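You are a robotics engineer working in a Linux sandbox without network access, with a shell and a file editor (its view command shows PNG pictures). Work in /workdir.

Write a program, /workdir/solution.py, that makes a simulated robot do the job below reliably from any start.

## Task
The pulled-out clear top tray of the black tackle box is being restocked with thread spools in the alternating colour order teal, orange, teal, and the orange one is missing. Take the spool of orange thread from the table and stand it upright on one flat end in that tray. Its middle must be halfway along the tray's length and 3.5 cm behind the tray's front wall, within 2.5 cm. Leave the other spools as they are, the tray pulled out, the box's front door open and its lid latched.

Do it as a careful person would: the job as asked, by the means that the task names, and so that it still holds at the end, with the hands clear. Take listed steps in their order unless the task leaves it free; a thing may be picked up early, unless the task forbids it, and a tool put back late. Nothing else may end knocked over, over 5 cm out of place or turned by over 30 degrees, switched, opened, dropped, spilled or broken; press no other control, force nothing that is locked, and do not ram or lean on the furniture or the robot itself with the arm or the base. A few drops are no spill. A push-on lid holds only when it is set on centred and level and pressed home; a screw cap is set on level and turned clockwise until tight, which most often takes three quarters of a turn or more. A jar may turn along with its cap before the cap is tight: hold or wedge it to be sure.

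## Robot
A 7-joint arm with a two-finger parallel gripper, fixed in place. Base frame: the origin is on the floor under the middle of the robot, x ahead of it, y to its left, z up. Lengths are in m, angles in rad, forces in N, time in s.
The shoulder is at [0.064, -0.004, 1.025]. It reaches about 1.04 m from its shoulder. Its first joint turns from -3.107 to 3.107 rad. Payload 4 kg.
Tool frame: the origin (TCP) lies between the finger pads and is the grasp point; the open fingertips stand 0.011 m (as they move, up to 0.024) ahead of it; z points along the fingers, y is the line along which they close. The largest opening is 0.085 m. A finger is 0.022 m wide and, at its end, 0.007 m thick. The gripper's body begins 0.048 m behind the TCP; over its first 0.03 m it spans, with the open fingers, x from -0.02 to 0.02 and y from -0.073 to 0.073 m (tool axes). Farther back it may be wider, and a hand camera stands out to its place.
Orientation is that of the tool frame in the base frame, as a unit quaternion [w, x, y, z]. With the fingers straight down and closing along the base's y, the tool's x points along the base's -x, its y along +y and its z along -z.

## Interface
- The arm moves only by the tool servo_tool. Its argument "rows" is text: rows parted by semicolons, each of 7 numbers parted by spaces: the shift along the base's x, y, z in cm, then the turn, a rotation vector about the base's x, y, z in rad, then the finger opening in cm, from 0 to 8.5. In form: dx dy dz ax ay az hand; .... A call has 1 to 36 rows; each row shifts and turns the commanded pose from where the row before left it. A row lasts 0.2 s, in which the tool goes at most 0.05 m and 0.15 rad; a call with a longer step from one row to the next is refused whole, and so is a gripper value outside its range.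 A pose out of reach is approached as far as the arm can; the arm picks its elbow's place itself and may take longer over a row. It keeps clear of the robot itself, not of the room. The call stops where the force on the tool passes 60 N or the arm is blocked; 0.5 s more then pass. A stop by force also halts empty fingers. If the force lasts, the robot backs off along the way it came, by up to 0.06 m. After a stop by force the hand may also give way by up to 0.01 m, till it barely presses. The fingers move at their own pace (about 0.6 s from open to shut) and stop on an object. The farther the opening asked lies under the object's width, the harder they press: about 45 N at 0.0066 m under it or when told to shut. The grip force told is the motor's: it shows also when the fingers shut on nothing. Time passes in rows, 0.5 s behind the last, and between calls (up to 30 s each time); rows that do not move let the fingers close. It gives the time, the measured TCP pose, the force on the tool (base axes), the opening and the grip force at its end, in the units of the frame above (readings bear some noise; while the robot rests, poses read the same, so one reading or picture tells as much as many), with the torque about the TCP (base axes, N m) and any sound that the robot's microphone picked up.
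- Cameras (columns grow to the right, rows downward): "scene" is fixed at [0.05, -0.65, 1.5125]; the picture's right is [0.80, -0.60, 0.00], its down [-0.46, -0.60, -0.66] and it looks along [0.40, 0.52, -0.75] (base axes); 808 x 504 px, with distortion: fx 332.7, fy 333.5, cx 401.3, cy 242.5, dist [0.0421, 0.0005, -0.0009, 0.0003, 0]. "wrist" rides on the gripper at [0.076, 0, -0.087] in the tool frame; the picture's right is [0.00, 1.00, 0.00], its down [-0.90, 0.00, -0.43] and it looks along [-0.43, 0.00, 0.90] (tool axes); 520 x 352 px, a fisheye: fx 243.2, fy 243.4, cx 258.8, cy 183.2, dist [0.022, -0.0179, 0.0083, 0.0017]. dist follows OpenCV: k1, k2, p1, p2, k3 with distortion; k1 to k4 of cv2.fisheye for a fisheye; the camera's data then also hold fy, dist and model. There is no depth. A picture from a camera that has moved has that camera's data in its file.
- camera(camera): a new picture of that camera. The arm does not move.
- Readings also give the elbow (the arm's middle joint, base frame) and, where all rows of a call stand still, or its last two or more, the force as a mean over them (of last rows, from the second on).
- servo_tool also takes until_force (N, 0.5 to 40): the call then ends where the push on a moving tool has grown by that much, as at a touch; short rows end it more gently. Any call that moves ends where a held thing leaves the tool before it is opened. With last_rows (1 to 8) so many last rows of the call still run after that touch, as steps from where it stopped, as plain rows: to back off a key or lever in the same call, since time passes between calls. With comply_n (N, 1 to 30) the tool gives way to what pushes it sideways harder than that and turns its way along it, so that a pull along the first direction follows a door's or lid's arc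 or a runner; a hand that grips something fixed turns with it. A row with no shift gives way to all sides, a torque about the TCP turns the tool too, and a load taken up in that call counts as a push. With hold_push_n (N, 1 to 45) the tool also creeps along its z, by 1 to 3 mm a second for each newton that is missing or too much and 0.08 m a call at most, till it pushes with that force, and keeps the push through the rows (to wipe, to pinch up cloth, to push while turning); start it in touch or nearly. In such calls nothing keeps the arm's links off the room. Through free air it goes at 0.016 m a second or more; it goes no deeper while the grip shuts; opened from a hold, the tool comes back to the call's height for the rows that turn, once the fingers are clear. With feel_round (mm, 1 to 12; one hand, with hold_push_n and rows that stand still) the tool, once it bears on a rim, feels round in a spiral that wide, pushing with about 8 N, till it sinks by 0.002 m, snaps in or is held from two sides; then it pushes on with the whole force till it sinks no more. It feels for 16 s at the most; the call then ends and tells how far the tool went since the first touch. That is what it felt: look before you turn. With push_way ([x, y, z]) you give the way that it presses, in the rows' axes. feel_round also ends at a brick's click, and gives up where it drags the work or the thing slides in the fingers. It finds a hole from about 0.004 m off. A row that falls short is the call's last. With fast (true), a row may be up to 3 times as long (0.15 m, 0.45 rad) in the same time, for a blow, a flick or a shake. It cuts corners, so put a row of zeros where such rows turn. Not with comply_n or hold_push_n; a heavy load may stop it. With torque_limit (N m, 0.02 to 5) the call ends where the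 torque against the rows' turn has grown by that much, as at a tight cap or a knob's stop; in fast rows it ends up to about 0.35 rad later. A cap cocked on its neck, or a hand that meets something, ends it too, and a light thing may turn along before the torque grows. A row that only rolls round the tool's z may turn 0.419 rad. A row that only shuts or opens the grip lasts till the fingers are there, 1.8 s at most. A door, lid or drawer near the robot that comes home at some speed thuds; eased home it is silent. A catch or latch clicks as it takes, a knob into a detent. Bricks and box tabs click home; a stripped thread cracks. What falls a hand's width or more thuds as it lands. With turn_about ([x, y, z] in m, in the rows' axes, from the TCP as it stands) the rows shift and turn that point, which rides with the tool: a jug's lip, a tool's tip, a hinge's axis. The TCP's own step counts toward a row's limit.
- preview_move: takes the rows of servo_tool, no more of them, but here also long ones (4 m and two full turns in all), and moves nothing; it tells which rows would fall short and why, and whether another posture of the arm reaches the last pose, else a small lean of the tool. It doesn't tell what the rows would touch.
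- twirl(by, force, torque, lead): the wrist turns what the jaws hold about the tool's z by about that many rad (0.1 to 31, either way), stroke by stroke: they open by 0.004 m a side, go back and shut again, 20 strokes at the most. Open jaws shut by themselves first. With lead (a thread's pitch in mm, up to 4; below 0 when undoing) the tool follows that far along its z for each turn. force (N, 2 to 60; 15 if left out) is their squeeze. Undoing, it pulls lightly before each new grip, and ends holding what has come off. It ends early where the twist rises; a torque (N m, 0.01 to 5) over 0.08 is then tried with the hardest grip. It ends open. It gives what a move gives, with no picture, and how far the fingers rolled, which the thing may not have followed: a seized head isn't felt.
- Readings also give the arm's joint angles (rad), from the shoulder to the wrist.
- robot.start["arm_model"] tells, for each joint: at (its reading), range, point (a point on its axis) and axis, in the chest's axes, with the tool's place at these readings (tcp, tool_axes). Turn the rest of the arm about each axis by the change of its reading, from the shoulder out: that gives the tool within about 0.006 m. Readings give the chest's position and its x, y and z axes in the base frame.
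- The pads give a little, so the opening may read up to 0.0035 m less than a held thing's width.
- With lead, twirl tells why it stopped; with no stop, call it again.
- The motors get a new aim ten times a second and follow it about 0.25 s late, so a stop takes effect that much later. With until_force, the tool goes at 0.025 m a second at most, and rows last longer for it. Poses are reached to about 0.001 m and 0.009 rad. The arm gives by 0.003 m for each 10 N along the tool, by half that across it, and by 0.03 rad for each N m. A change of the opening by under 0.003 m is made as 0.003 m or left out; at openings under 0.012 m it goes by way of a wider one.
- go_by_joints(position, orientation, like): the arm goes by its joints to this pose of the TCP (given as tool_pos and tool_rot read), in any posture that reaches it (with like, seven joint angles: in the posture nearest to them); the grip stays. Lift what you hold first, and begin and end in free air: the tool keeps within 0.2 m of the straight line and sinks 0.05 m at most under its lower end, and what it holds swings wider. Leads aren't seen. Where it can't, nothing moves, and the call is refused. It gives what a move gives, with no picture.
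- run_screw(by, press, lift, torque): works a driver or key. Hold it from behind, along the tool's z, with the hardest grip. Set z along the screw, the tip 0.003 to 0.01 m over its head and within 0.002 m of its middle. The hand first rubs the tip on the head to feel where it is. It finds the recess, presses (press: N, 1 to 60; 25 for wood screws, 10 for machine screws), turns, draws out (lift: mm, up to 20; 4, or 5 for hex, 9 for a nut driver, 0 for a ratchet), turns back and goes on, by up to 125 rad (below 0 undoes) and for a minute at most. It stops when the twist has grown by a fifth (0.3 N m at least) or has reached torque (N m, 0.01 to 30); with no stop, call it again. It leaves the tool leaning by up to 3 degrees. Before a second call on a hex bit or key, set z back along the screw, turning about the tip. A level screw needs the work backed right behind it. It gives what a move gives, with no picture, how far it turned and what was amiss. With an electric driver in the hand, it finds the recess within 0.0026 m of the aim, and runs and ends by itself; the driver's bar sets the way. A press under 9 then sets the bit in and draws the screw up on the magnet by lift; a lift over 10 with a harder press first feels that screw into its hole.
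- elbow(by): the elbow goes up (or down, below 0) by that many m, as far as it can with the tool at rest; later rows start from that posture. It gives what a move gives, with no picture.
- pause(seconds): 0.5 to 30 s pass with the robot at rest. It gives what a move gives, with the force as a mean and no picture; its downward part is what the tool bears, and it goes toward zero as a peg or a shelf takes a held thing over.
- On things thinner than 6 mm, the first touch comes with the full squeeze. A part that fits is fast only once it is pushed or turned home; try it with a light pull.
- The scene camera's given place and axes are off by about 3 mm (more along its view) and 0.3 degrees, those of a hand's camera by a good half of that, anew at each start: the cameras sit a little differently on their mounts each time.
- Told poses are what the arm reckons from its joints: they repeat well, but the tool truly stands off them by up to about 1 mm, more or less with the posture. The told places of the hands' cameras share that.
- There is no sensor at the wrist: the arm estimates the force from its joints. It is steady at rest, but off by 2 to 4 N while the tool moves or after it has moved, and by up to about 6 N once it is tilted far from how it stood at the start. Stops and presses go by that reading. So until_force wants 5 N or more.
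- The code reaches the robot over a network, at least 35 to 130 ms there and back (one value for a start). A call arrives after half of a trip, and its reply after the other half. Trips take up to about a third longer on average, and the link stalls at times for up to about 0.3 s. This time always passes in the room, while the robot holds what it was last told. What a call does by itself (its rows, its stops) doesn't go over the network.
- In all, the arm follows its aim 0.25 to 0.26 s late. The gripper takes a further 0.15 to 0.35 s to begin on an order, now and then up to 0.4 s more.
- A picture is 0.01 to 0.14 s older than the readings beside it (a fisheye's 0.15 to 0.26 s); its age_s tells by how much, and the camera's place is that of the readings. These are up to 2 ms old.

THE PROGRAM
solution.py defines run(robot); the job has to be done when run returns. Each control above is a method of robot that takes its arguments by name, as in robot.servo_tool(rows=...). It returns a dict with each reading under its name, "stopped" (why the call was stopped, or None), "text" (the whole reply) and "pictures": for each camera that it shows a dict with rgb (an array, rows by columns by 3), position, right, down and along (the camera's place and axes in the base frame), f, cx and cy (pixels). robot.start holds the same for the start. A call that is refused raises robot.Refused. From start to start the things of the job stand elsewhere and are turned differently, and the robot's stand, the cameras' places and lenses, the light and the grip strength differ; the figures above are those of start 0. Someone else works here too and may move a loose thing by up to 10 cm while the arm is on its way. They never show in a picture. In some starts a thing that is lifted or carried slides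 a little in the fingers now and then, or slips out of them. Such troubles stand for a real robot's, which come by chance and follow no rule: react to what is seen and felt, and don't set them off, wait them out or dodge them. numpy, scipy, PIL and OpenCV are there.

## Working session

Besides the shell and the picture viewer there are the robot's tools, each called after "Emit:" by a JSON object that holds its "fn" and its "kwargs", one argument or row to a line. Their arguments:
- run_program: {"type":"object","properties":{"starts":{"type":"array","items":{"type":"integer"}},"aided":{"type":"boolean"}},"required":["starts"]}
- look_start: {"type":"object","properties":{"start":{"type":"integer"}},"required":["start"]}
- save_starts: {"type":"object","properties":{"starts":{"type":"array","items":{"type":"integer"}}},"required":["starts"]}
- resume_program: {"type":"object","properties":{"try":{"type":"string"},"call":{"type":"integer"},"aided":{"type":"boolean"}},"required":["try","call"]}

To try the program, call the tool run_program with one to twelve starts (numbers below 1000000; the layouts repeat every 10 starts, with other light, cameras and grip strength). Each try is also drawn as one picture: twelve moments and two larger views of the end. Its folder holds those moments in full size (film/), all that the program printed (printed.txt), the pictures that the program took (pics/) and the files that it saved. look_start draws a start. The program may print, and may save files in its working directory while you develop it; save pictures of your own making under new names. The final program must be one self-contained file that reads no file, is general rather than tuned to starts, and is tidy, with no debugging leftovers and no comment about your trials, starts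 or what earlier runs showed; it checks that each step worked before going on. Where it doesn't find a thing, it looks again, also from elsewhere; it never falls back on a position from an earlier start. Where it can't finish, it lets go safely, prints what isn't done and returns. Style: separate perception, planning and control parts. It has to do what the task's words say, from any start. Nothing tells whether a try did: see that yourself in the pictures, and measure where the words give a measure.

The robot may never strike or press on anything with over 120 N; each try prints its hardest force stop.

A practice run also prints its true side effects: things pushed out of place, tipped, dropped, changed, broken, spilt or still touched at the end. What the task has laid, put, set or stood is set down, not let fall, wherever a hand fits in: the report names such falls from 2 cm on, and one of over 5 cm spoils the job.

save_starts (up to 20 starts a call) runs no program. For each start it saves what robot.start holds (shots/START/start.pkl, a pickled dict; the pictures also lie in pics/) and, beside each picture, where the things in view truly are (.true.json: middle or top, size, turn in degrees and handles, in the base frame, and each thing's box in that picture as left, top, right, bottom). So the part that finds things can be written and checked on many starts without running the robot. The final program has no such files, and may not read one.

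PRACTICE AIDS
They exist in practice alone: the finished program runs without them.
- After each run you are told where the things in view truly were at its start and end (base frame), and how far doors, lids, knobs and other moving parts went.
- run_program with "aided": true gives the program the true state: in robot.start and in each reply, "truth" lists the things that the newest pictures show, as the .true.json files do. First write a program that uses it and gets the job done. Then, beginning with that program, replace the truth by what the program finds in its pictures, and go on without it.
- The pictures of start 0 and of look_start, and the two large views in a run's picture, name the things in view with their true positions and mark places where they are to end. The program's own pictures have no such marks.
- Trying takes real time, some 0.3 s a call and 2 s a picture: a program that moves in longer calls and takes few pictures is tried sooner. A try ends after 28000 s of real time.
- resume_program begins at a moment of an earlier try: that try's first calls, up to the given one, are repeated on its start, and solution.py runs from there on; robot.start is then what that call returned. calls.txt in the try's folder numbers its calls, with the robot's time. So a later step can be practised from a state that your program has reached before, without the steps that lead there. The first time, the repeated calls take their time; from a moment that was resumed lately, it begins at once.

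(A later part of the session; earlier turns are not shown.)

View /workdir/pics/m0.png

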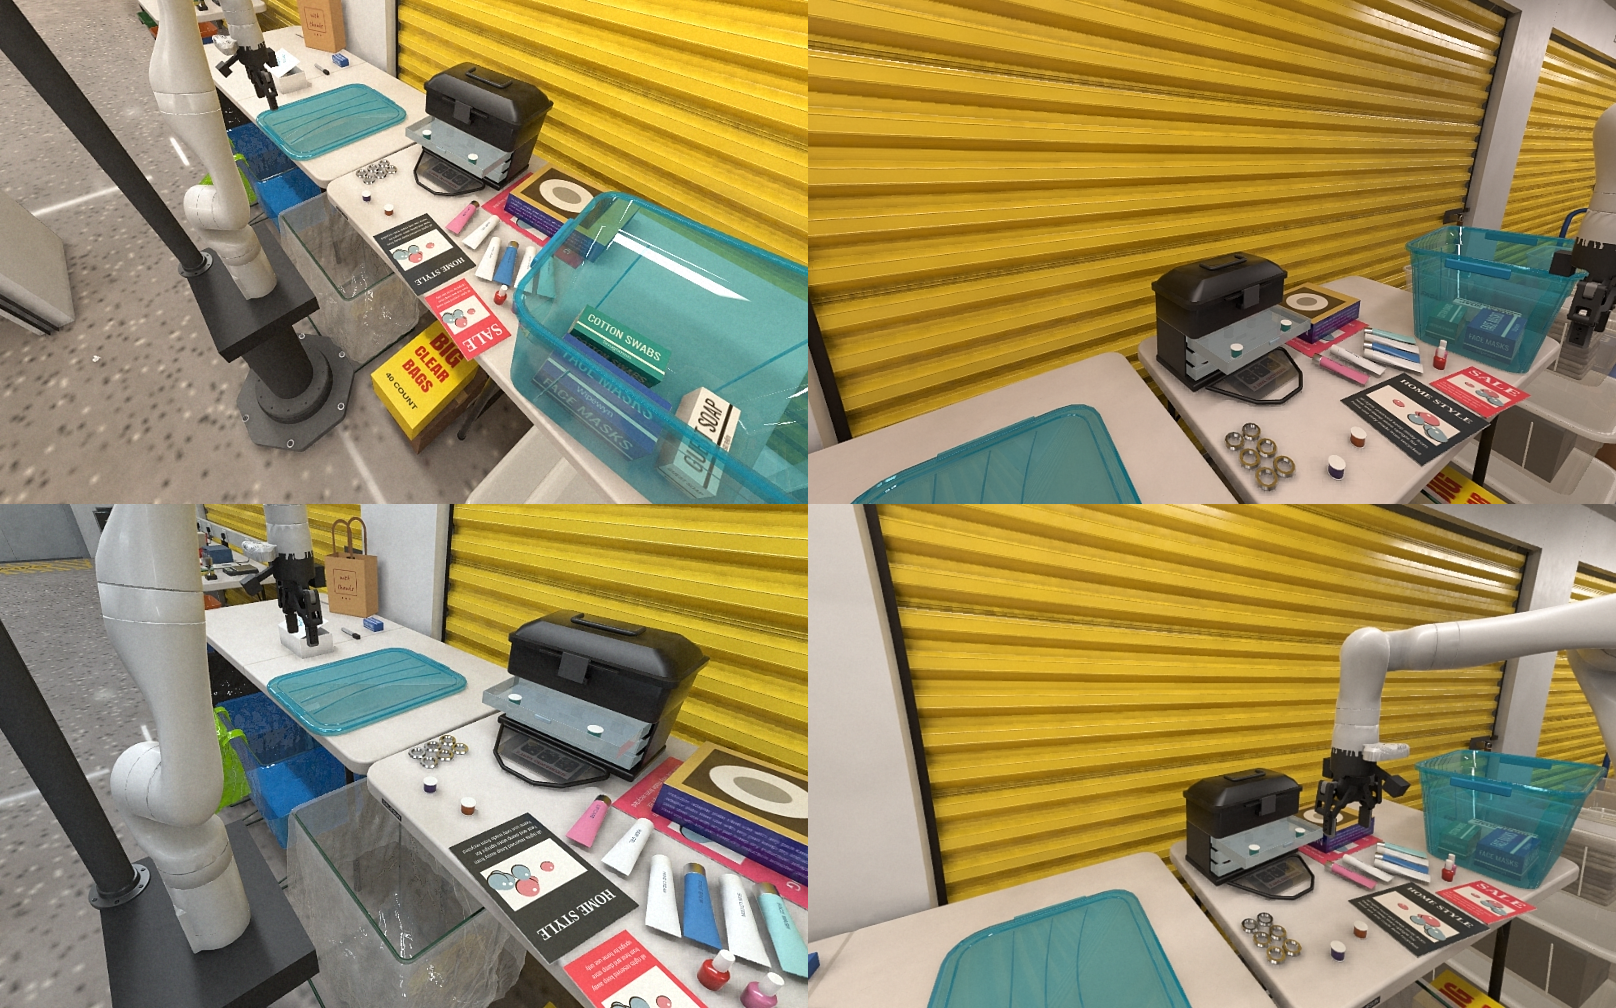

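View /workdir/pics/m1.png

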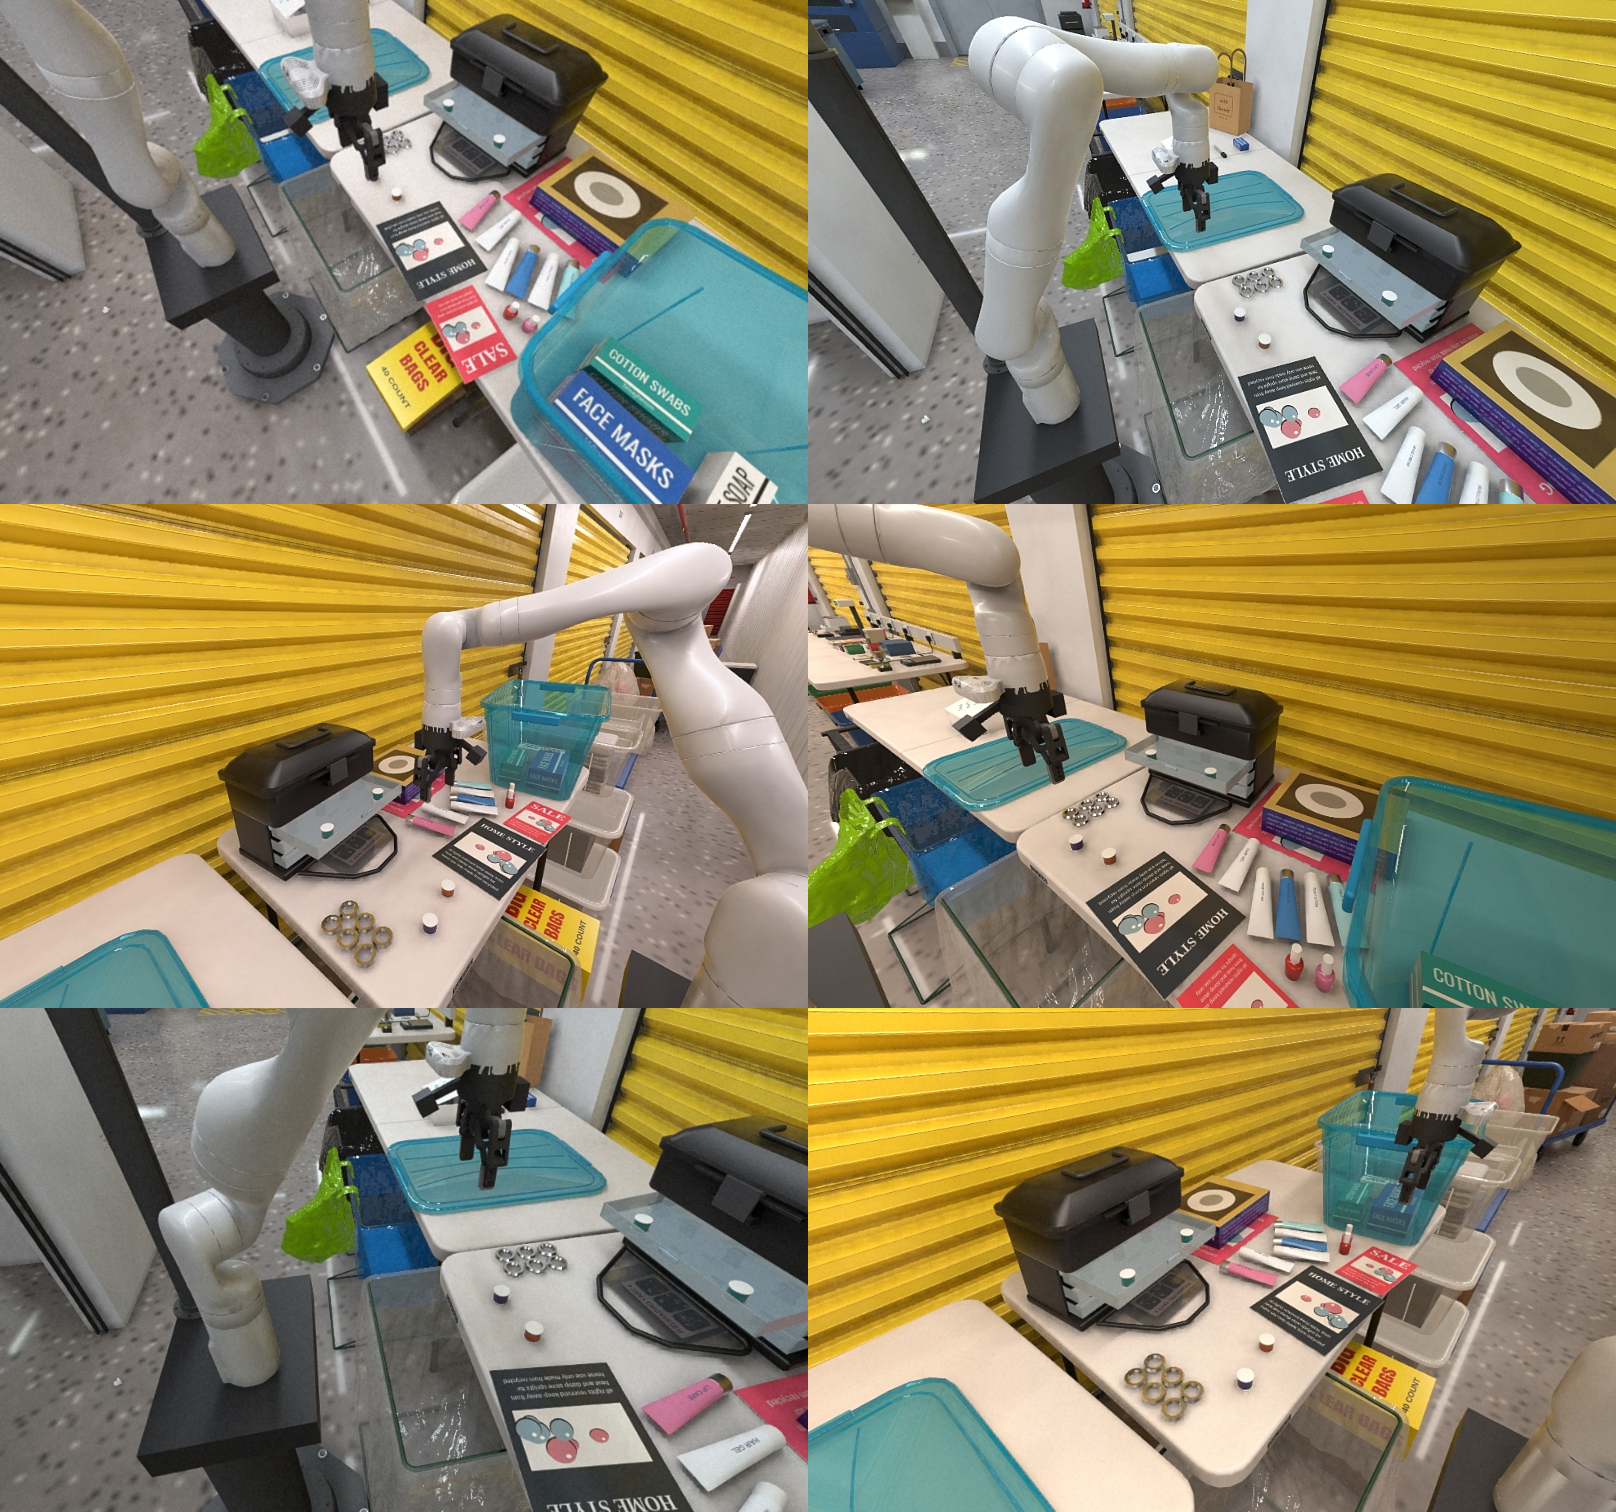

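```bash
cd /workdir; python3 -c "
import cv2,numpy as np
def crop(s,x0,y0,x1,y1,k):
    i=cv2.imread(f'shots/{s}/pics/000_scene.png')[y0:y1,x0:x1]
    return cv2.resize(i,None,fx=k,fy=k,interpolation=cv2.INTER_CUBIC)
a=crop(8,390,0,590,200,4); b=crop(7,120,110,320,310,4)
c=crop(9,170,120,430,340,3.08)[:660,:800]; d=crop(11,420,30,680,250,3.08)[:660,:800]
cv2.imwrite('pics/z.png',np.vstack([np.hstack([a,b]),np.hstack([c,d])]))
ims=[cv2.imread(f'shots/{s}/pics/000_wrist.png') for s in range(9)]
cv2.imwrite('pics/w.png',np.vstack([np.hstack(ims[i:i+3]) for i in (0,3,6)]))
"
```

```text
(no output)
```

View /workdir/pics/z.png

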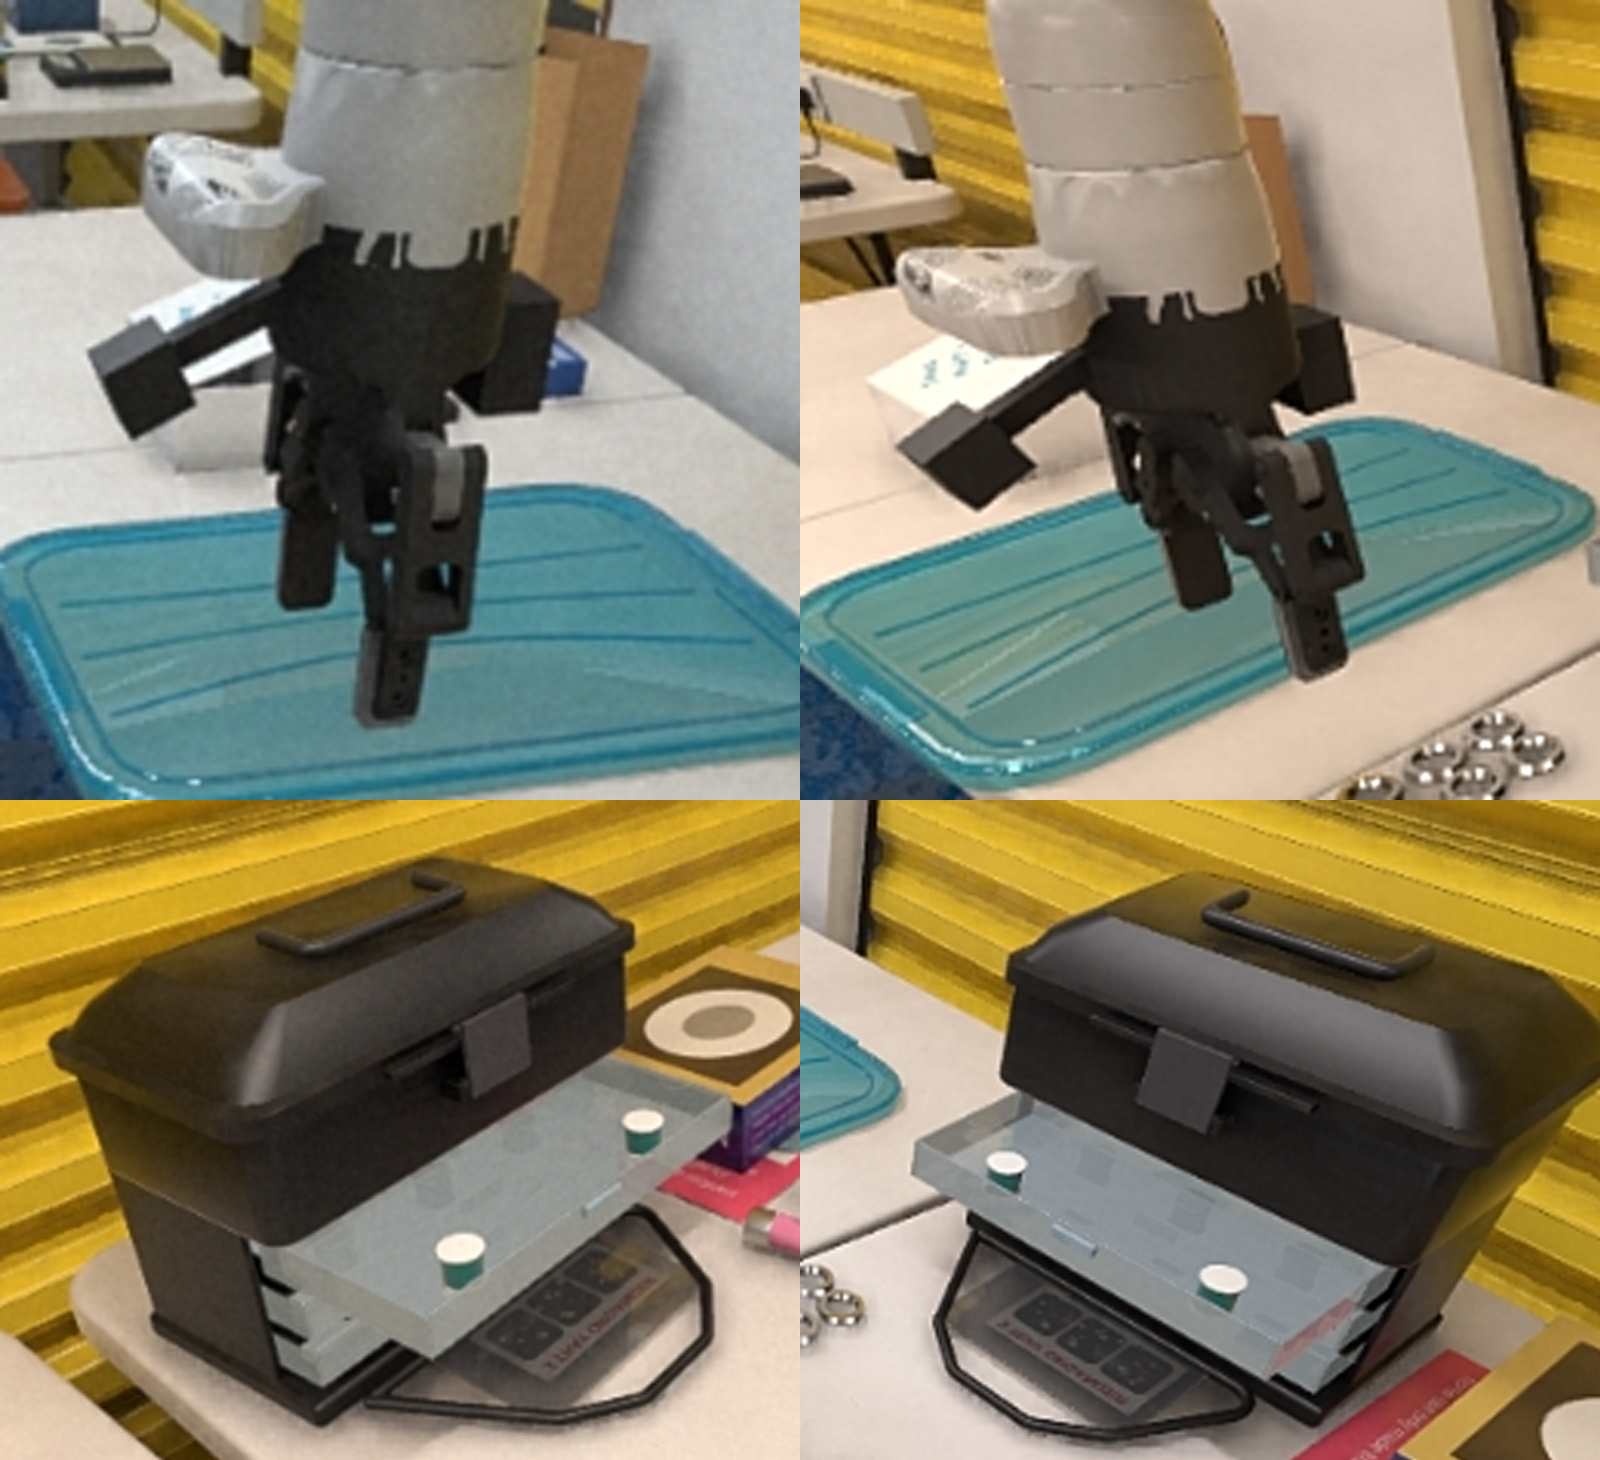

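View /workdir/pics/w.png

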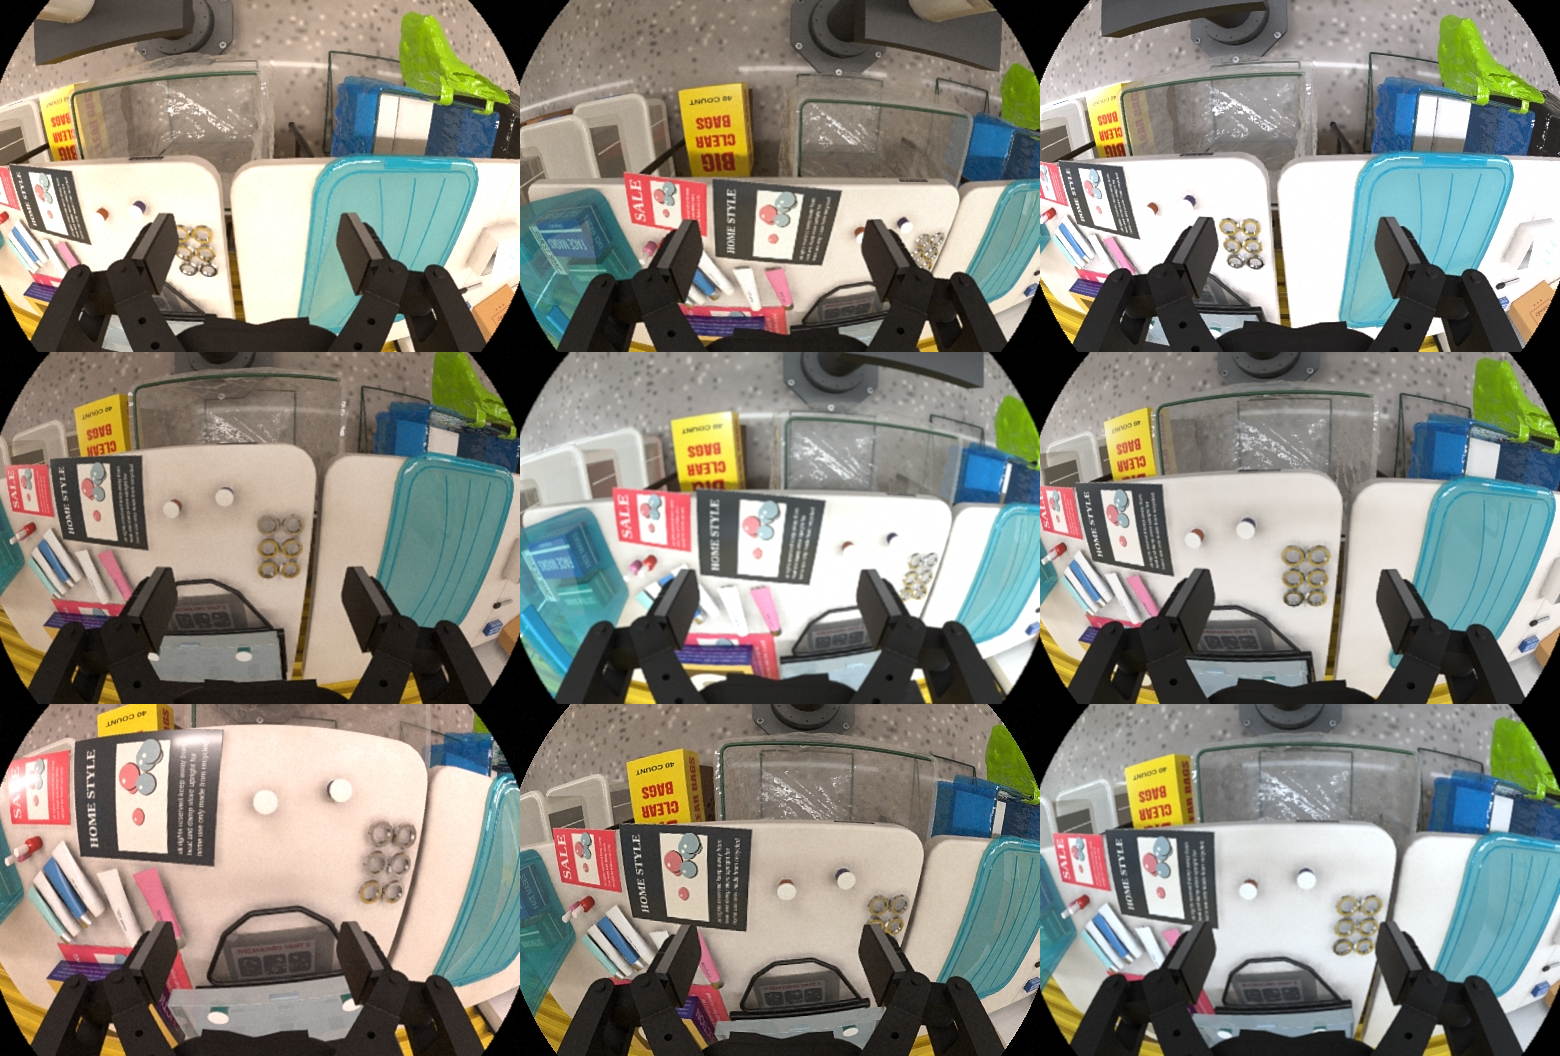

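```bash
cd /workdir; cat > solution.py <<'EOF'
import pickle
import numpy as np
from scipy.spatial.transform import Rotation as Rot

def rot_of(q): return Rot.from_quat([q[1],q[2],q[3],q[0]])
def hand(heading, lean):
    return Rot.from_euler('z',heading)*Rot.from_euler('y',-lean)*Rot.from_euler('y',np.pi)
def run(robot):
    st={'r':robot.start}
    log=[]
    def move(p,R,op,step=0.04,**kw):
        r=st['r']; p0=np.array(r['tool_pos']); R0=rot_of(r['tool_rot'])
        d=np.array(p)-p0; w=(R*R0.inv()).as_rotvec()
        n=int(max(1,np.ceil(np.linalg.norm(d)/step),np.ceil(np.linalg.norm(w)/0.12)))
        row=' '.join('%.4f'%v for v in [*(d/n*100),*(w/n),op*100])
        r=robot.servo_tool(rows=';'.join([row]*n),**kw); st['r']=r
        print('move',np.round(p,4),'->',r['tool_pos'],np.round((rot_of(r['tool_rot'])*R.inv()).as_rotvec(),4),r['stopped'],list(r.get('pictures',{})),r['ft_force'],r['opening'],r['gripper_force'],r['time'])
        return r
    def pic(c='wrist'):
        r=robot.camera(camera=c); st['r']=r; log.append(dict(r)); return r
    T=robot.start['truth']
    T=T['things'] if isinstance(T,dict) else T
    tray=[t for t in T if 'compartment' in t['name']][0]
    sp=np.array([t for t in T if 'spool' in t['name']][0]['centre'])
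    h=np.radians(tray['yaw']+90); f=np.array([np.cos(h),np.sin(h),0])
    goal=np.array(tray['top'])-0.04*f
    r=move([0.40,0,1.05],hand(0,np.radians(10)),0.085); print(r['text']); print(r.keys()); pic(); pic('scene')
    move([0.40,0,0.98],hand(0,np.radians(25)),0.085); pic()
    L=np.radians(25)
    move(goal-0.15*f+[0,0,0.16],hand(h,np.radians(10)),0.085); pic()
    move(goal-0.08*f+[0,0,0.14],hand(h,L),0.085); pic()
    move(goal-0.04*f+[0,0,0.09],hand(h,L),0.085); pic();pic('scene')
    move(goal-0.2*f+[0,0,0.12],hand(h,L),0.085)
    move(sp-0.08*f+[0,0,0.10],hand(h,L),0.085); pic()
    move(sp-0.03*f+[0,0,0.06],hand(h,L),0.085); pic()
    move(sp+[0,0,0.012],hand(h,L),0.06,step=0.015,until_force=8); pic(); pic('scene')
    p=np.array(st['r']['tool_pos'])
    move(p,hand(h,L),0.0); pic()
    move(p+[0,0,0.03],hand(h,L),0.0,step=0.015); pic()
    move(p+[0,0,0.17],hand(h,L),0.0); pic()
    move(goal-0.02*f+[0,0,0.08],hand(h,L),0.0); pic()
    move(goal+[0,0,0.04],hand(h,L),0.0,step=0.015); pic()
    r=move(goal+[0,0,0.015],hand(h,L),0.0,step=0.003,until_force=5); print(r['text']); pic(); pic('scene')
    p=np.array(st['r']['tool_pos'])
    move(p,hand(h,L),0.05); pic()
    move(p-0.03*f+[0,0,0.08],hand(h,L),0.05,step=0.015); pic()
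    move(p-0.15*f+[0,0,0.14],hand(h,L),0.085); pic()
    pickle.dump(log,open('log.pkl','wb'))
EOF
```

```text
(no output)
```

Emit:
{"fn": "run_program", "kwargs": {
  "starts": [0,1],
  "aided": true
}}

```text
start 0: the program crashed; ended at 4 s after 3 calls; force stops 0; side effects: none; picture: runs/002_start0/film.png
truly, at the start (base frame, m): thread spool middle [0.5, 0.0, 0.768], turned -90.0 degrees; tackle box top tray compartment top [0.812, 0.035, 0.865], turned -83.0 degrees; curtain ring middle [0.54, 0.225, 0.76], turned -90.0 degrees; curtain ring middle [0.54, 0.178, 0.76], turned -90.0 degrees; thread spool middle [0.48, 0.1, 0.768], turned -90.0 degrees; curtain ring middle [0.59, 0.225, 0.76], turned -90.0 degrees; curtain ring middle [0.59, 0.178, 0.76], turned -90.0 degrees; curtain ring middle [0.64, 0.225, 0.76], turned -90.0 degrees
truly, at the end (base frame, m): thread spool middle [0.5, 0.0, 0.768], turned -90.0 degrees; tackle box top tray compartment top [0.812, 0.035, 0.865], turned -83.0 degrees; thread spool middle [0.48, 0.1, 0.768], turned -90.0 degrees; catalog middle [0.485, -0.19, 0.757], turned -96.0 degrees; curtain ring middle [0.54, 0.178, 0.76], turned -90.0 degrees; curtain ring middle [0.59, 0.178, 0.76], turned -90.0 degrees; curtain ring middle [0.54, 0.225, 0.76], turned -90.0 degrees; curtain ring middle [0.59, 0.225, 0.76], turned -90.0 degrees; curtain ring middle [0.64, 0.178, 0.76], turned -90.0 degrees; thread spool middle [0.76, 0.129, 0.878], turned -90.0 degrees; thread spool middle [0.784, -0.069, 0.878], turned -90.0 degrees; cream tube middle [0.67, -0.17, 0.77], turned -165.0 degrees; tackle box lid latch middle [0.822, 0.036, 0.979], turned to 0.0 degrees (shut 0.0, open 90.0); curtain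 ring middle [0.64, 0.225, 0.76], turned -90.0 degrees
truly, parts that move: tackle box lid latch turns from 0 (shut) to 90 (open) degrees: 0 at the start, 0 to 0 on the way, 0 at the end
move [0.4  0.   1.05] -> [0.3998, -0.0003, 1.0505] [0.0038 0.0023 0.0023] None [] [-1.3, -0.9, -0.9] 0.0853 0.1 3.6
time: 3.6
tool_pos: [0.3998, -0.0003, 1.0505]
tool_rot: [0.086, -0.001, 0.996, 0.002]
ft_force: [-1.3, -0.9, -0.9]
wrist_torque: [0.0, -0.41, -0.1]
opening: 0.0853
gripper_force: 0.1
joint angles: [0.916, -0.089, 0.866, 1.918, 0.08, 1.11, 3.067]
elbow: [0.046, -0.0312, 1.444]
joints allow a turn about the tool's z of: [6.109, 0.0]
chest position: [0.0001, 0.0, 1.0247]
chest axes: [[1.0, 0.0, 0.0], [0.0, 1.0, 0.0], [0.0, 0.0, 1.0]]
dict_keys(['stopped', 'text', 'time', 'tool_pos', 'tool_rot', 'ft_force', 'wrist_torque', 'opening', 'gripper_force', 'joint angles', 'elbow', "joints allow a turn about the tool's z of", 'chest position', 'chest axes', 'truth', 'pictures'])
Traceback (most recent call last):
  File "solution.py", line 28, in run
    move([0.40,0,0.98],hand(0,np.radians(25)),0.085); pic()
    ~~~~^^^^^^^^^^^^^^^^^^^^^^^^^^^^^^^^^^^^^^^^^^^^
  File "solution.py", line 12, in move
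    r=st['r']; p0=np.array(r['tool_pos']); R0=rot_of(r['tool_rot'])
                           ~^^^^^^^^^^^^
KeyError: 'tool_pos'

start 1: the program crashed; ended at 5 s after 3 calls; force stops 0; side effects: none; picture: runs/002_start1/film.png
truly, at the start (base frame, m): thread spool middle [0.55, -0.1, 0.768], turned -90.0 degrees; tackle box top tray compartment top [0.862, -0.065, 0.865], turned -83.0 degrees; catalog middle [0.535, -0.29, 0.757], turned -96.0 degrees; catalog middle [0.485, -0.52, 0.757], turned -98.0 degrees
truly, at the end (base frame, m): thread spool middle [0.55, -0.1, 0.768], turned -90.0 degrees; tackle box top tray compartment top [0.862, -0.065, 0.865], turned -83.0 degrees; thread spool middle [0.53, 0.0, 0.768], turned -90.0 degrees; curtain ring middle [0.59, 0.078, 0.76], turned -90.0 degrees; curtain ring middle [0.59, 0.125, 0.76], turned -90.0 degrees; curtain ring middle [0.64, 0.078, 0.76], turned -90.0 degrees; curtain ring middle [0.64, 0.125, 0.76], turned -90.0 degrees; curtain ring middle [0.69, 0.078, 0.76], turned -90.0 degrees; curtain ring middle [0.69, 0.125, 0.76], turned -90.0 degrees; catalog middle [0.535, -0.29, 0.757], turned -96.0 degrees; thread spool middle [0.81, 0.029, 0.878], turned -90.0 degrees
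move [0.4  0.   1.05] -> [0.4004, 0.0009, 1.0498] [-0.002   0.0023 -0.0002] None [] [-0.1, 0.2, 0.6] 0.0852 0.1 5.1
time: 5.1
tool_pos: [0.4004, 0.0009, 1.0498]
tool_rot: [0.086, 0.0, 0.996, -0.001]
ft_force: [-0.1, 0.2, 0.6]
wrist_torque: [-0.02, -0.08, 0.22]
opening: 0.0852
gripper_force: 0.1
joint angles: [1.356, 0.564, 2.044, 1.923, -0.62, 1.386, -2.334]
elbow: [0.1231, 0.2209, 1.378]
joints allow a turn about the tool's z of: [1.222, -5.934]
chest position: [0.0001, -0.0, 1.0249]
chest axes: [[1.0, 0.0001, 0.0], [-0.0001, 1.0, 0.0], [0.0, 0.0, 1.0]]
dict_keys(['stopped', 'text', 'time', 'tool_pos', 'tool_rot', 'ft_force', 'wrist_torque', 'opening', 'gripper_force', 'joint angles', 'elbow', "joints allow a turn about the tool's z of", 'chest position', 'chest axes', 'truth', 'pictures'])
Traceback (most recent call last):
  File "solution.py", line 28, in run
    move([0.40,0,0.98],hand(0,np.radians(25)),0.085); pic()
    ~~~~^^^^^^^^^^^^^^^^^^^^^^^^^^^^^^^^^^^^^^^^^^^^
  File "solution.py", line 12, in move
    r=st['r']; p0=np.array(r['tool_pos']); R0=rot_of(r['tool_rot'])
                           ~^^^^^^^^^^^^
KeyError: 'tool_pos'
```

```bash
cd /workdir; python3 -c "
import json,pickle
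for s in range(20):
    d=pickle.load(open(f'shots/{s}/start.pkl','rb'))
    print(s,d['tool_pos'],d['joint angles'],d['elbow'])
"; ls -R runs/002_start0 | head -30; cat runs/002_start0/calls.txt
```

```text
0 [0.3203, 0.3356, 1.0494] [0.838, 0.288, -0.096, 1.508, 0.028, 1.346, 2.206] [0.1439, 0.085, 1.4282]
1 [0.3138, -0.278, 1.0817] [-0.817, 0.157, 0.021, 1.571, -0.003, 1.414, -2.304] [0.1011, -0.0521, 1.44]
2 [0.3704, 0.2736, 1.0774] [0.597, 0.251, -0.161, 1.47, 0.04, 1.421, 2.381] [0.1491, 0.0539, 1.433]
3 [0.4313, 0.1592, 1.0968] [-0.34, 0.403, -1.121, 1.421, 0.361, 1.539, 2.382] [0.2081, -0.0621, 1.4141]
4 [0.3879, -0.2462, 1.1086] [-0.394, 0.23, 0.335, 1.401, -0.075, 1.522, -2.417] [0.1479, -0.043, 1.434]
5 [0.4388, 0.1379, 1.0566] [-0.396, 0.417, -1.093, 1.534, 0.372, 1.417, 2.424] [0.209, -0.0719, 1.4119]
6 [0.5431, -0.0097, 1.0126] [-0.552, 0.611, -0.941, 1.372, 0.489, 1.401, 2.759] [0.2579, -0.1311, 1.373]
7 [0.4459, -0.113, 1.0555] [0.077, 0.234, 0.466, 1.58, -0.105, 1.353, -2.735] [0.1608, 0.002, 1.4329]
8 [0.4399, 0.0356, 1.0619] [2.241, -0.695, 1.414, 1.637, 0.686, 1.62, 2.306] [0.233, -0.201, 1.352]
9 [0.3787, -0.2816, 1.0422] [-0.607, 0.288, 0.162, 1.531, -0.047, 1.328, -2.368] [0.156, -0.0729, 1.4281]
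10 [0.5265, 0.1331, 1.0754] [-0.077, 0.489, -0.616, 1.211, 0.274, 1.524, 2.646] [0.2532, -0.022, 1.3978]
11 [0.4584, -0.0328, 1.0291] [2.152, -0.862, 1.36, 1.667, 0.843, 1.667, 2.351] [0.2418, -0.2577, 1.3041]
12 [0.3259, 0.291, 1.0697] [0.799, 0.204, -0.035, 1.55, 0.007, 1.386, 2.307] [0.123, 0.0569, 1.437]
13 [0.4341, 0.1514, 1.0321] [-0.34, 0.424, -1.049, 1.595, 0.374, 1.342, 2.386] [0.2159, -0.0638, 1.4109]
14 [0.4216, 0.184, 1.1115] [0.08, 0.26, -0.525, 1.384, 0.129, 1.531, 2.546] [0.165, 0.002, 1.432]
15 [0.4596, -0.0214, 1.0654] [2.166, -0.771, 1.386, 1.573, 0.763, 1.696, 2.409] [0.2311, -0.2329, 1.331]
16 [0.4544, -0.0722, 1.1084] [0.087, 0.206, 0.349, 1.433, -0.072, 1.513, -2.88] [0.149, 0.002, 1.4359]
17 [0.4263, -0.1739, 1.1101] [-0.002, 0.232, 0.588, 1.417, -0.127, 1.531, -2.559] [0.1609, -0.0069, 1.4328]
18 [0.473, 0.0622, 1.115] [-0.614, 0.531, -1.339, 1.325, 0.518, 1.665, 2.508] [0.2239, -0.1281, 1.391]
19 [0.4602, 0.0195, 1.0782] [-0.805, 0.688, -1.616, 1.485, 0.693, 1.663, 2.395] [0.2332, -0.1971, 1.3541]
runs/002_start0:
calls.txt
film
film.png
pics
printed.txt
solution.py

runs/002_start0/film:
00_0s.png
01_0s.png
02_0s.png
03_4s.png
04_4s.png
05_4s.png
06_4s.png
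07_4s.png
08_4s.png
09_4s.png
10_4s.png
11_4s.png

runs/002_start0/pics:
000_scene.json
000_scene.png
000_wrist.json
000_wrist.png
002_wrist.json
002_wrist.png
003_scene.json
1 3.6 s servo_tool
2 3.8 s camera
3 3.9 s camera
```

```bash
cd /workdir; sed -i "s/r=robot.camera(camera=c); st\['r'\]=r; log.append(dict(r)); return r/r=robot.camera(camera=c); log.append({**st['r'],**r}); return r/; s/r\['gripper_force'\],r\['time'\])/r['gripper_force'],r['time'],r['joint angles'])/; s/list(r.get('pictures',{})),//; s/print(r\['text'\]); print(r.keys()); //" solution.py; cat solution.py | sed -n 10,30p
```

```text
    log=[]
    def move(p,R,op,step=0.04,**kw):
        r=st['r']; p0=np.array(r['tool_pos']); R0=rot_of(r['tool_rot'])
        d=np.array(p)-p0; w=(R*R0.inv()).as_rotvec()
        n=int(max(1,np.ceil(np.linalg.norm(d)/step),np.ceil(np.linalg.norm(w)/0.12)))
        row=' '.join('%.4f'%v for v in [*(d/n*100),*(w/n),op*100])
        r=robot.servo_tool(rows=';'.join([row]*n),**kw); st['r']=r
        print('move',np.round(p,4),'->',r['tool_pos'],np.round((rot_of(r['tool_rot'])*R.inv()).as_rotvec(),4),r['stopped'],r['ft_force'],r['opening'],r['gripper_force'],r['time'],r['joint angles'])
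        return r
    def pic(c='wrist'):
        r=robot.camera(camera=c); log.append({**st['r'],**r}); return r
    T=robot.start['truth']
    T=T['things'] if isinstance(T,dict) else T
    tray=[t for t in T if 'compartment' in t['name']][0]
    sp=np.array([t for t in T if 'spool' in t['name']][0]['centre'])
    h=np.radians(tray['yaw']+90); f=np.array([np.cos(h),np.sin(h),0])
    goal=np.array(tray['top'])-0.04*f
    r=move([0.40,0,1.05],hand(0,np.radians(10)),0.085); pic(); pic('scene')
    move([0.40,0,0.98],hand(0,np.radians(25)),0.085); pic()
    L=np.radians(25)
    move(goal-0.15*f+[0,0,0.16],hand(h,np.radians(10)),0.085); pic()
```

Emit:
{"fn": "run_program", "kwargs": {
  "starts": [0,1],
  "aided": true
}}

```text
start 0: the program ran to its end; ended at 39 s after 39 calls; force stops 0; side effects: none; picture: runs/003_start0/film.png
truly, at the start (base frame, m): thread spool middle [0.5, 0.0, 0.768], turned -90.0 degrees; tackle box top tray compartment top [0.812, 0.035, 0.865], turned -83.0 degrees; curtain ring middle [0.54, 0.225, 0.76], turned -90.0 degrees; curtain ring middle [0.54, 0.178, 0.76], turned -90.0 degrees; thread spool middle [0.48, 0.1, 0.768], turned -90.0 degrees; curtain ring middle [0.59, 0.225, 0.76], turned -90.0 degrees; curtain ring middle [0.59, 0.178, 0.76], turned -90.0 degrees; curtain ring middle [0.64, 0.225, 0.76], turned -90.0 degrees
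truly, at the end (base frame, m): thread spool middle [0.577, -0.029, 0.768], turned -95.0 degrees; tackle box top tray compartment top [0.812, 0.035, 0.865], turned -83.0 degrees; tackle box lid latch middle [0.822, 0.036, 0.979], turned to 0.0 degrees (shut 0.0, open 90.0); thread spool middle [0.761, 0.129, 0.878], turned -90.0 degrees; thread spool middle [0.785, -0.069, 0.878], turned -90.0 degrees; tackle box top tray middle [0.812, 0.035, 0.87], slid to 0.1194 (shut 0.0, open 0.12); tackle box handle middle [0.916, 0.047, 1.054], turned to -0.0 degrees (shut 0.0, open 90.0); tackle box front door middle [0.765, 0.031, 0.767], turned to 92.0 degrees (shut 0.0, open 92.0); thread spool middle [0.48, 0.1, 0.768], turned -90.0 degrees; tackle box lid middle [0.934, 0.05, 1.016], turned to -0.0 degrees (shut 0.0, open 100.0); curtain ring middle [0.64, 0.178, 0.76], turned -90.0 degrees; curtain ring middle [0.59, 0.178, 0.76], turned -90.0 degrees; cream tube middle [0.67, -0.17, 0.77], turned -165.0 degrees; curtain ring middle [0.54, 0.178, 0.76], turned -90.0 degrees; thread spool middle [0.905, 0.046, 0.836], turned -90.0 degrees; curtain ring middle [0.64, 0.225, 0.76], turned -90.0 degrees
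truly, parts that move: tackle box lid latch turns from 0 (shut) to 90 (open) degrees: 0 at the start, 0 to 0 on the way, 0 at the end; tackle box front door turns from 0 (shut) to 92 (open) degrees: 92 at the start, 92 to 92 on the way, 92 at the end; tackle box top tray slides from 0 (shut) to 120 (open) mm: 120 at the start, 119.4 to 120 on the way, 119.4 at the end; tackle box handle turns from 0 (shut) to 90 (open) degrees: -0 at the start, -0 to -0 on the way, -0 at the end; tackle box lid turns from 0 (shut) to 100 (open) degrees: -0 at the start, -0 to -0 on the way, -0 at the end; tackle box middle tray slides from 0 (shut) to 120 (open) mm: 0 at the start, 0 to 0 on the way, 0 at the end; tackle box bottom tray slides from 0 (shut) to 120 (open) mm: 0 at the start, 0 to 0 on the way, 0 at the end
 3.075, 2.372, 0.757, -0.124, 2.642]
move [0.5  0.   0.78] -> [0.5004, -0.0003, 0.7807] [ 0.0089 -0.0016  0.0048] None [-0.8, -0.1, -0.1] 0.0601 0.0 21.5 [2.95, -0.618, 3.075, 2.314, 0.374, -0.229, 3.03]
move [ 5.004e-01 -3.000e-04  7.807e-01] -> [0.5012, -0.0004, 0.7821] [ 0.0038  0.0064 -0.0023] None [-0.8, 0.5, -1.0] 0.0 36.9 23.4 [2.957, -0.613, 3.074, 2.302, 0.367, -0.202, 3.025]
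move [ 5.004e-01 -3.000e-04  8.107e-01] -> [0.499, 0.0005, 0.809] [-0.0093 -0.0109 -0.0034] None [-0.6, -1.1, -0.9] 0.0 36.2 24.6 [2.96, -0.529, 3.061, 2.314, 0.363, -0.148, 3.014]
move [ 5.004e-01 -3.000e-04  9.507e-01] -> [0.5002, -0.0005, 0.9515] [-0.0126 -0.0029  0.0001] None [-0.1, -0.6, 0.2] 0.0 36.3 26.2 [2.339, -0.227, 2.325, 2.136, 0.271, 0.422, 3.077]
move [0.7524 0.0277 0.945 ] -> [0.7532, 0.0266, 0.9448] [0.0074 0.0047 0.0005] None [0.0, -0.4, 0.3] 0.0 36.0 29.2 [2.677, -0.869, 2.213, 1.274, 0.845, 0.909, 2.744]
move [0.7723 0.0301 0.905 ] -> [0.7719, 0.0297, 0.9044] [ 0.0018  0.0004 -0.0009] None [-0.4, -0.4, 0.0] 0.0 36.4 30.6 [2.723, -0.939, 2.269, 1.251, 0.888, 0.852, 2.721]
move [0.7723 0.0301 0.88  ] -> [0.7723, 0.0305, 0.8926] [0.0033 0.0001 0.0016] stopped in row 7: the force on the tool changed by as much as was asked; the commanded pose now lies on the row's line, as far along as the tool got [-1.1, 0.5, 2.2] 0.0 35.5 32.9 [2.724, -0.953, 2.276, 1.264, 0.906, 0.829, 2.705]
time: 32.9
tool_pos: [0.7723, 0.0305, 0.8926]
tool_rot: [0.216, -0.06, 0.974, 0.015]
ft_force: [-1.1, 0.5, 2.2]
wrist_torque: [-0.12, -0.19, 0.07]
opening: 0.0
gripper_force: 35.5
joint angles: [2.724, -0.953, 2.276, 1.264, 0.906, 0.829, 2.705]
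elbow: [0.378, -0.123, 1.2721]
joints allow a turn about the tool's z of: [6.283, -0.524]
chest position: [0.0001, 0.0, 1.0247]
chest axes: [[1.0, 0.0, 0.0], [0.0, 1.0, 0.0], [0.0, 0.0, 1.0]]
stopped in row 7: the force on the tool changed by as much as was asked; the commanded pose now lies on the row's line, as far along as the tool got
move [0.7723 0.0305 0.8926] -> [0.7723, 0.0306, 0.8922] [-0.0084 -0.0006 -0.001 ] None [-0.5, -0.2, -0.4] 0.0504 0.0 35.5 [2.731, -0.951, 2.281, 1.264, 0.915, 0.833, 2.698]
move [0.7425 0.0268 0.9726] -> [0.7419, 0.0267, 0.972] [ 0.0057  0.0006 -0.    ] None [-1.1, 0.2, -0.3] 0.0504 0.1 37.5 [2.658, -0.82, 2.187, 1.285, 0.819, 0.946, 2.749]
move [0.6234 0.0122 1.0326] -> [0.6236, 0.0121, 1.0315] [-0.0063 -0.0025 -0.0006] None [-0.5, -0.6, -0.4] 0.0853 0.0 39.1 [2.365, -0.536, 2.005, 1.621, 0.677, 0.901, 2.742]

start 1: the program ran to its end; ended at 34 s after 39 calls; force stops 0; side effects: none; picture: runs/003_start1/film.png
truly, at the start (base frame, m): thread spool middle [0.55, -0.1, 0.768], turned -90.0 degrees; tackle box top tray compartment top [0.862, -0.065, 0.865], turned -83.0 degrees; catalog middle [0.535, -0.29, 0.757], turned -96.0 degrees; catalog middle [0.485, -0.52, 0.757], turned -98.0 degrees
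truly, at the end (base frame, m): thread spool middle [0.662, -0.087, 0.768], turned -102.0 degrees; tackle box top tray compartment top [0.925, -0.058, 0.865], turned -83.0 degrees; tackle box lid latch middle [0.872, -0.064, 0.979], turned to 0.0 degrees (shut 0.0, open 90.0); thread spool middle [0.895, -0.162, 0.878], turned -90.0 degrees; thread spool middle [0.871, 0.037, 0.878], turned -90.0 degrees; tackle box handle middle [0.966, -0.053, 1.054], turned to -0.0 degrees (shut 0.0, open 90.0); tackle box top tray middle [0.924, -0.058, 0.87], slid to 0.0569 (shut 0.0, open 0.12); tackle box lid middle [0.984, -0.05, 1.016], turned to -0.0 degrees (shut 0.0, open 100.0); tackle box front door middle [0.815, -0.07, 0.767], turned to 92.0 degrees (shut 0.0, open 92.0); thread spool middle [0.53, 0.0, 0.768], turned -90.0 degrees; curtain ring middle [0.69, 0.078, 0.76], turned -90.0 degrees; cream tube middle [0.719, -0.27, 0.77], turned -165.0 degrees; curtain ring middle [0.64, 0.078, 0.76], turned -90.0 degrees; curtain ring middle [0.59, 0.078, 0.76], turned -90.0 degrees; thread spool middle [0.955, -0.054, 0.836], turned -90.0 degrees; curtain ring middle [0.69, 0.125, 0.76], turned -90.0 degrees
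truly, parts that move: tackle box lid latch turns from 0 (shut) to 90 (open) degrees: 0 at the start, 0 to 0 on the way, 0 at the end; tackle box top tray slides from 0 (shut) to 120 (open) mm: 120 at the start, 56.9 to 120 on the way, 56.9 at the end; tackle box front door turns from 0 (shut) to 92 (open) degrees: 92 at the start, 92 to 92 on the way, 92 at the end; tackle box handle turns from 0 (shut) to 90 (open) degrees: -0 at the start, -0 to -0 on the way, -0 at the end; tackle box lid turns from 0 (shut) to 100 (open) degrees: -0 at the start, -0 to -0 on the way, -0 at the end; tackle box middle tray slides from 0 (shut) to 120 (open) mm: 0 at the start, 0 to 0 on the way, 0 at the end; tackle box bottom tray slides from 0 (shut) to 120 (open) mm: 0 at the start, 0 to 0 on the way, 0 at the end
0.7806] [ 0.0016 -0.0039  0.0011] None [-0.4, 0.7, 2.5] 0.06 0.0 19.5 [0.335, 0.897, 0.983, 2.117, -1.717, 0.869, -1.229]
move [ 0.5501 -0.1     0.7806] -> [0.5498, -0.1001, 0.7808] [-0.0046  0.002  -0.0002] None [-0.1, 0.3, 2.1] 0.0316 38.8 21.0 [0.342, 0.897, 0.986, 2.115, -1.712, 0.862, -1.236]
move [ 0.5501 -0.1     0.8106] -> [0.5502, -0.1005, 0.8106] [ 0.0039 -0.0019 -0.0004] None [1.2, 1.0, 0.2] 0.0316 38.7 22.1 [0.358, 0.822, 1.018, 2.101, -1.6, 0.853, -1.319]
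move [ 0.5501 -0.1     0.9506] -> [0.55, -0.0997, 0.9504] [-0.0044 -0.0024 -0.0001] None [1.8, 0.4, 1.6] 0.0313 38.6 23.5 [0.565, 0.571, 1.293, 1.951, -1.105, 0.955, -1.773]
move [ 0.8024 -0.0723  0.945 ] -> [0.685, -0.0855, 0.9469] [-0.0022  0.0021 -0.0017] stopped in row 4: the held thing left the tool; the commanded pose is now the measured one [-0.7, 0.0, 0.7] 0.0 30.9 24.9 [0.426, 0.815, 1.175, 1.52, -1.161, 1.089, -2.049]
move [ 0.8223 -0.0699  0.905 ] -> [0.8237, -0.0697, 0.9156] [-0.0018 -0.0187  0.0023] None [0.8, 0.3, 12.7] 0.0 29.5 27.6 [0.244, 1.077, 1.091, 0.969, -1.21, 1.162, -2.365]
move [ 0.8223 -0.0699  0.88  ] -> [0.824, -0.07, 0.9118] [-0.004  -0.0082 -0.0002] stopped in row 3: the force on the tool changed by as much as was asked; the commanded pose now lies on the row's line, as far along as the tool got [1.4, 0.4, 0.7] 0.0 31.3 28.9 [0.241, 1.082, 1.086, 0.956, -1.199, 1.168, -2.377]
time: 28.9
tool_pos: [0.824, -0.07, 0.9118]
tool_rot: [0.22, -0.06, 0.974, 0.011]
ft_force: [1.4, 0.4, 0.7]
wrist_torque: [-0.14, 0.17, 0.15]
opening: 0.0
gripper_force: 31.3
joint angles: [0.241, 1.082, 1.086, 0.956, -1.199, 1.168, -2.377]
elbow: [0.426, 0.081, 1.2171]
joints allow a turn about the tool's z of: [0.698, -6.283]
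chest position: [0.0001, -0.0, 1.0249]
chest axes: [[1.0, 0.0, 0.0], [0.0, 1.0, 0.0], [0.0, 0.0, 1.0]]
stopped in row 3: the force on the tool changed by as much as was asked; the commanded pose now lies on the row's line, as far along as the tool got
move [ 0.824  -0.07    0.9118] -> [0.8218, -0.0698, 0.9119] [ 0.001   0.0125 -0.0009] None [-0.7, 0.0, 0.6] 0.0503 0.0 30.4 [0.229, 1.087, 1.084, 0.93, -1.187, 1.196, -2.398]
move [ 0.7942 -0.0737  0.9918] -> [0.7945, -0.0723, 0.9918] [ 0.004  -0.0038 -0.0004] None [-0.4, 0.3, 0.7] 0.0503 0.0 32.2 [0.257, 0.958, 1.136, 0.962, -1.133, 1.286, -2.403]
move [ 0.6751 -0.0883  1.0518] -> [0.6751, -0.0897, 1.0521] [ 0.0017  0.0024 -0.0009] None [0.2, 0.6, 1.7] 0.0852 0.1 33.8 [0.429, 0.693, 1.248, 1.346, -0.997, 1.274, -2.211]
```

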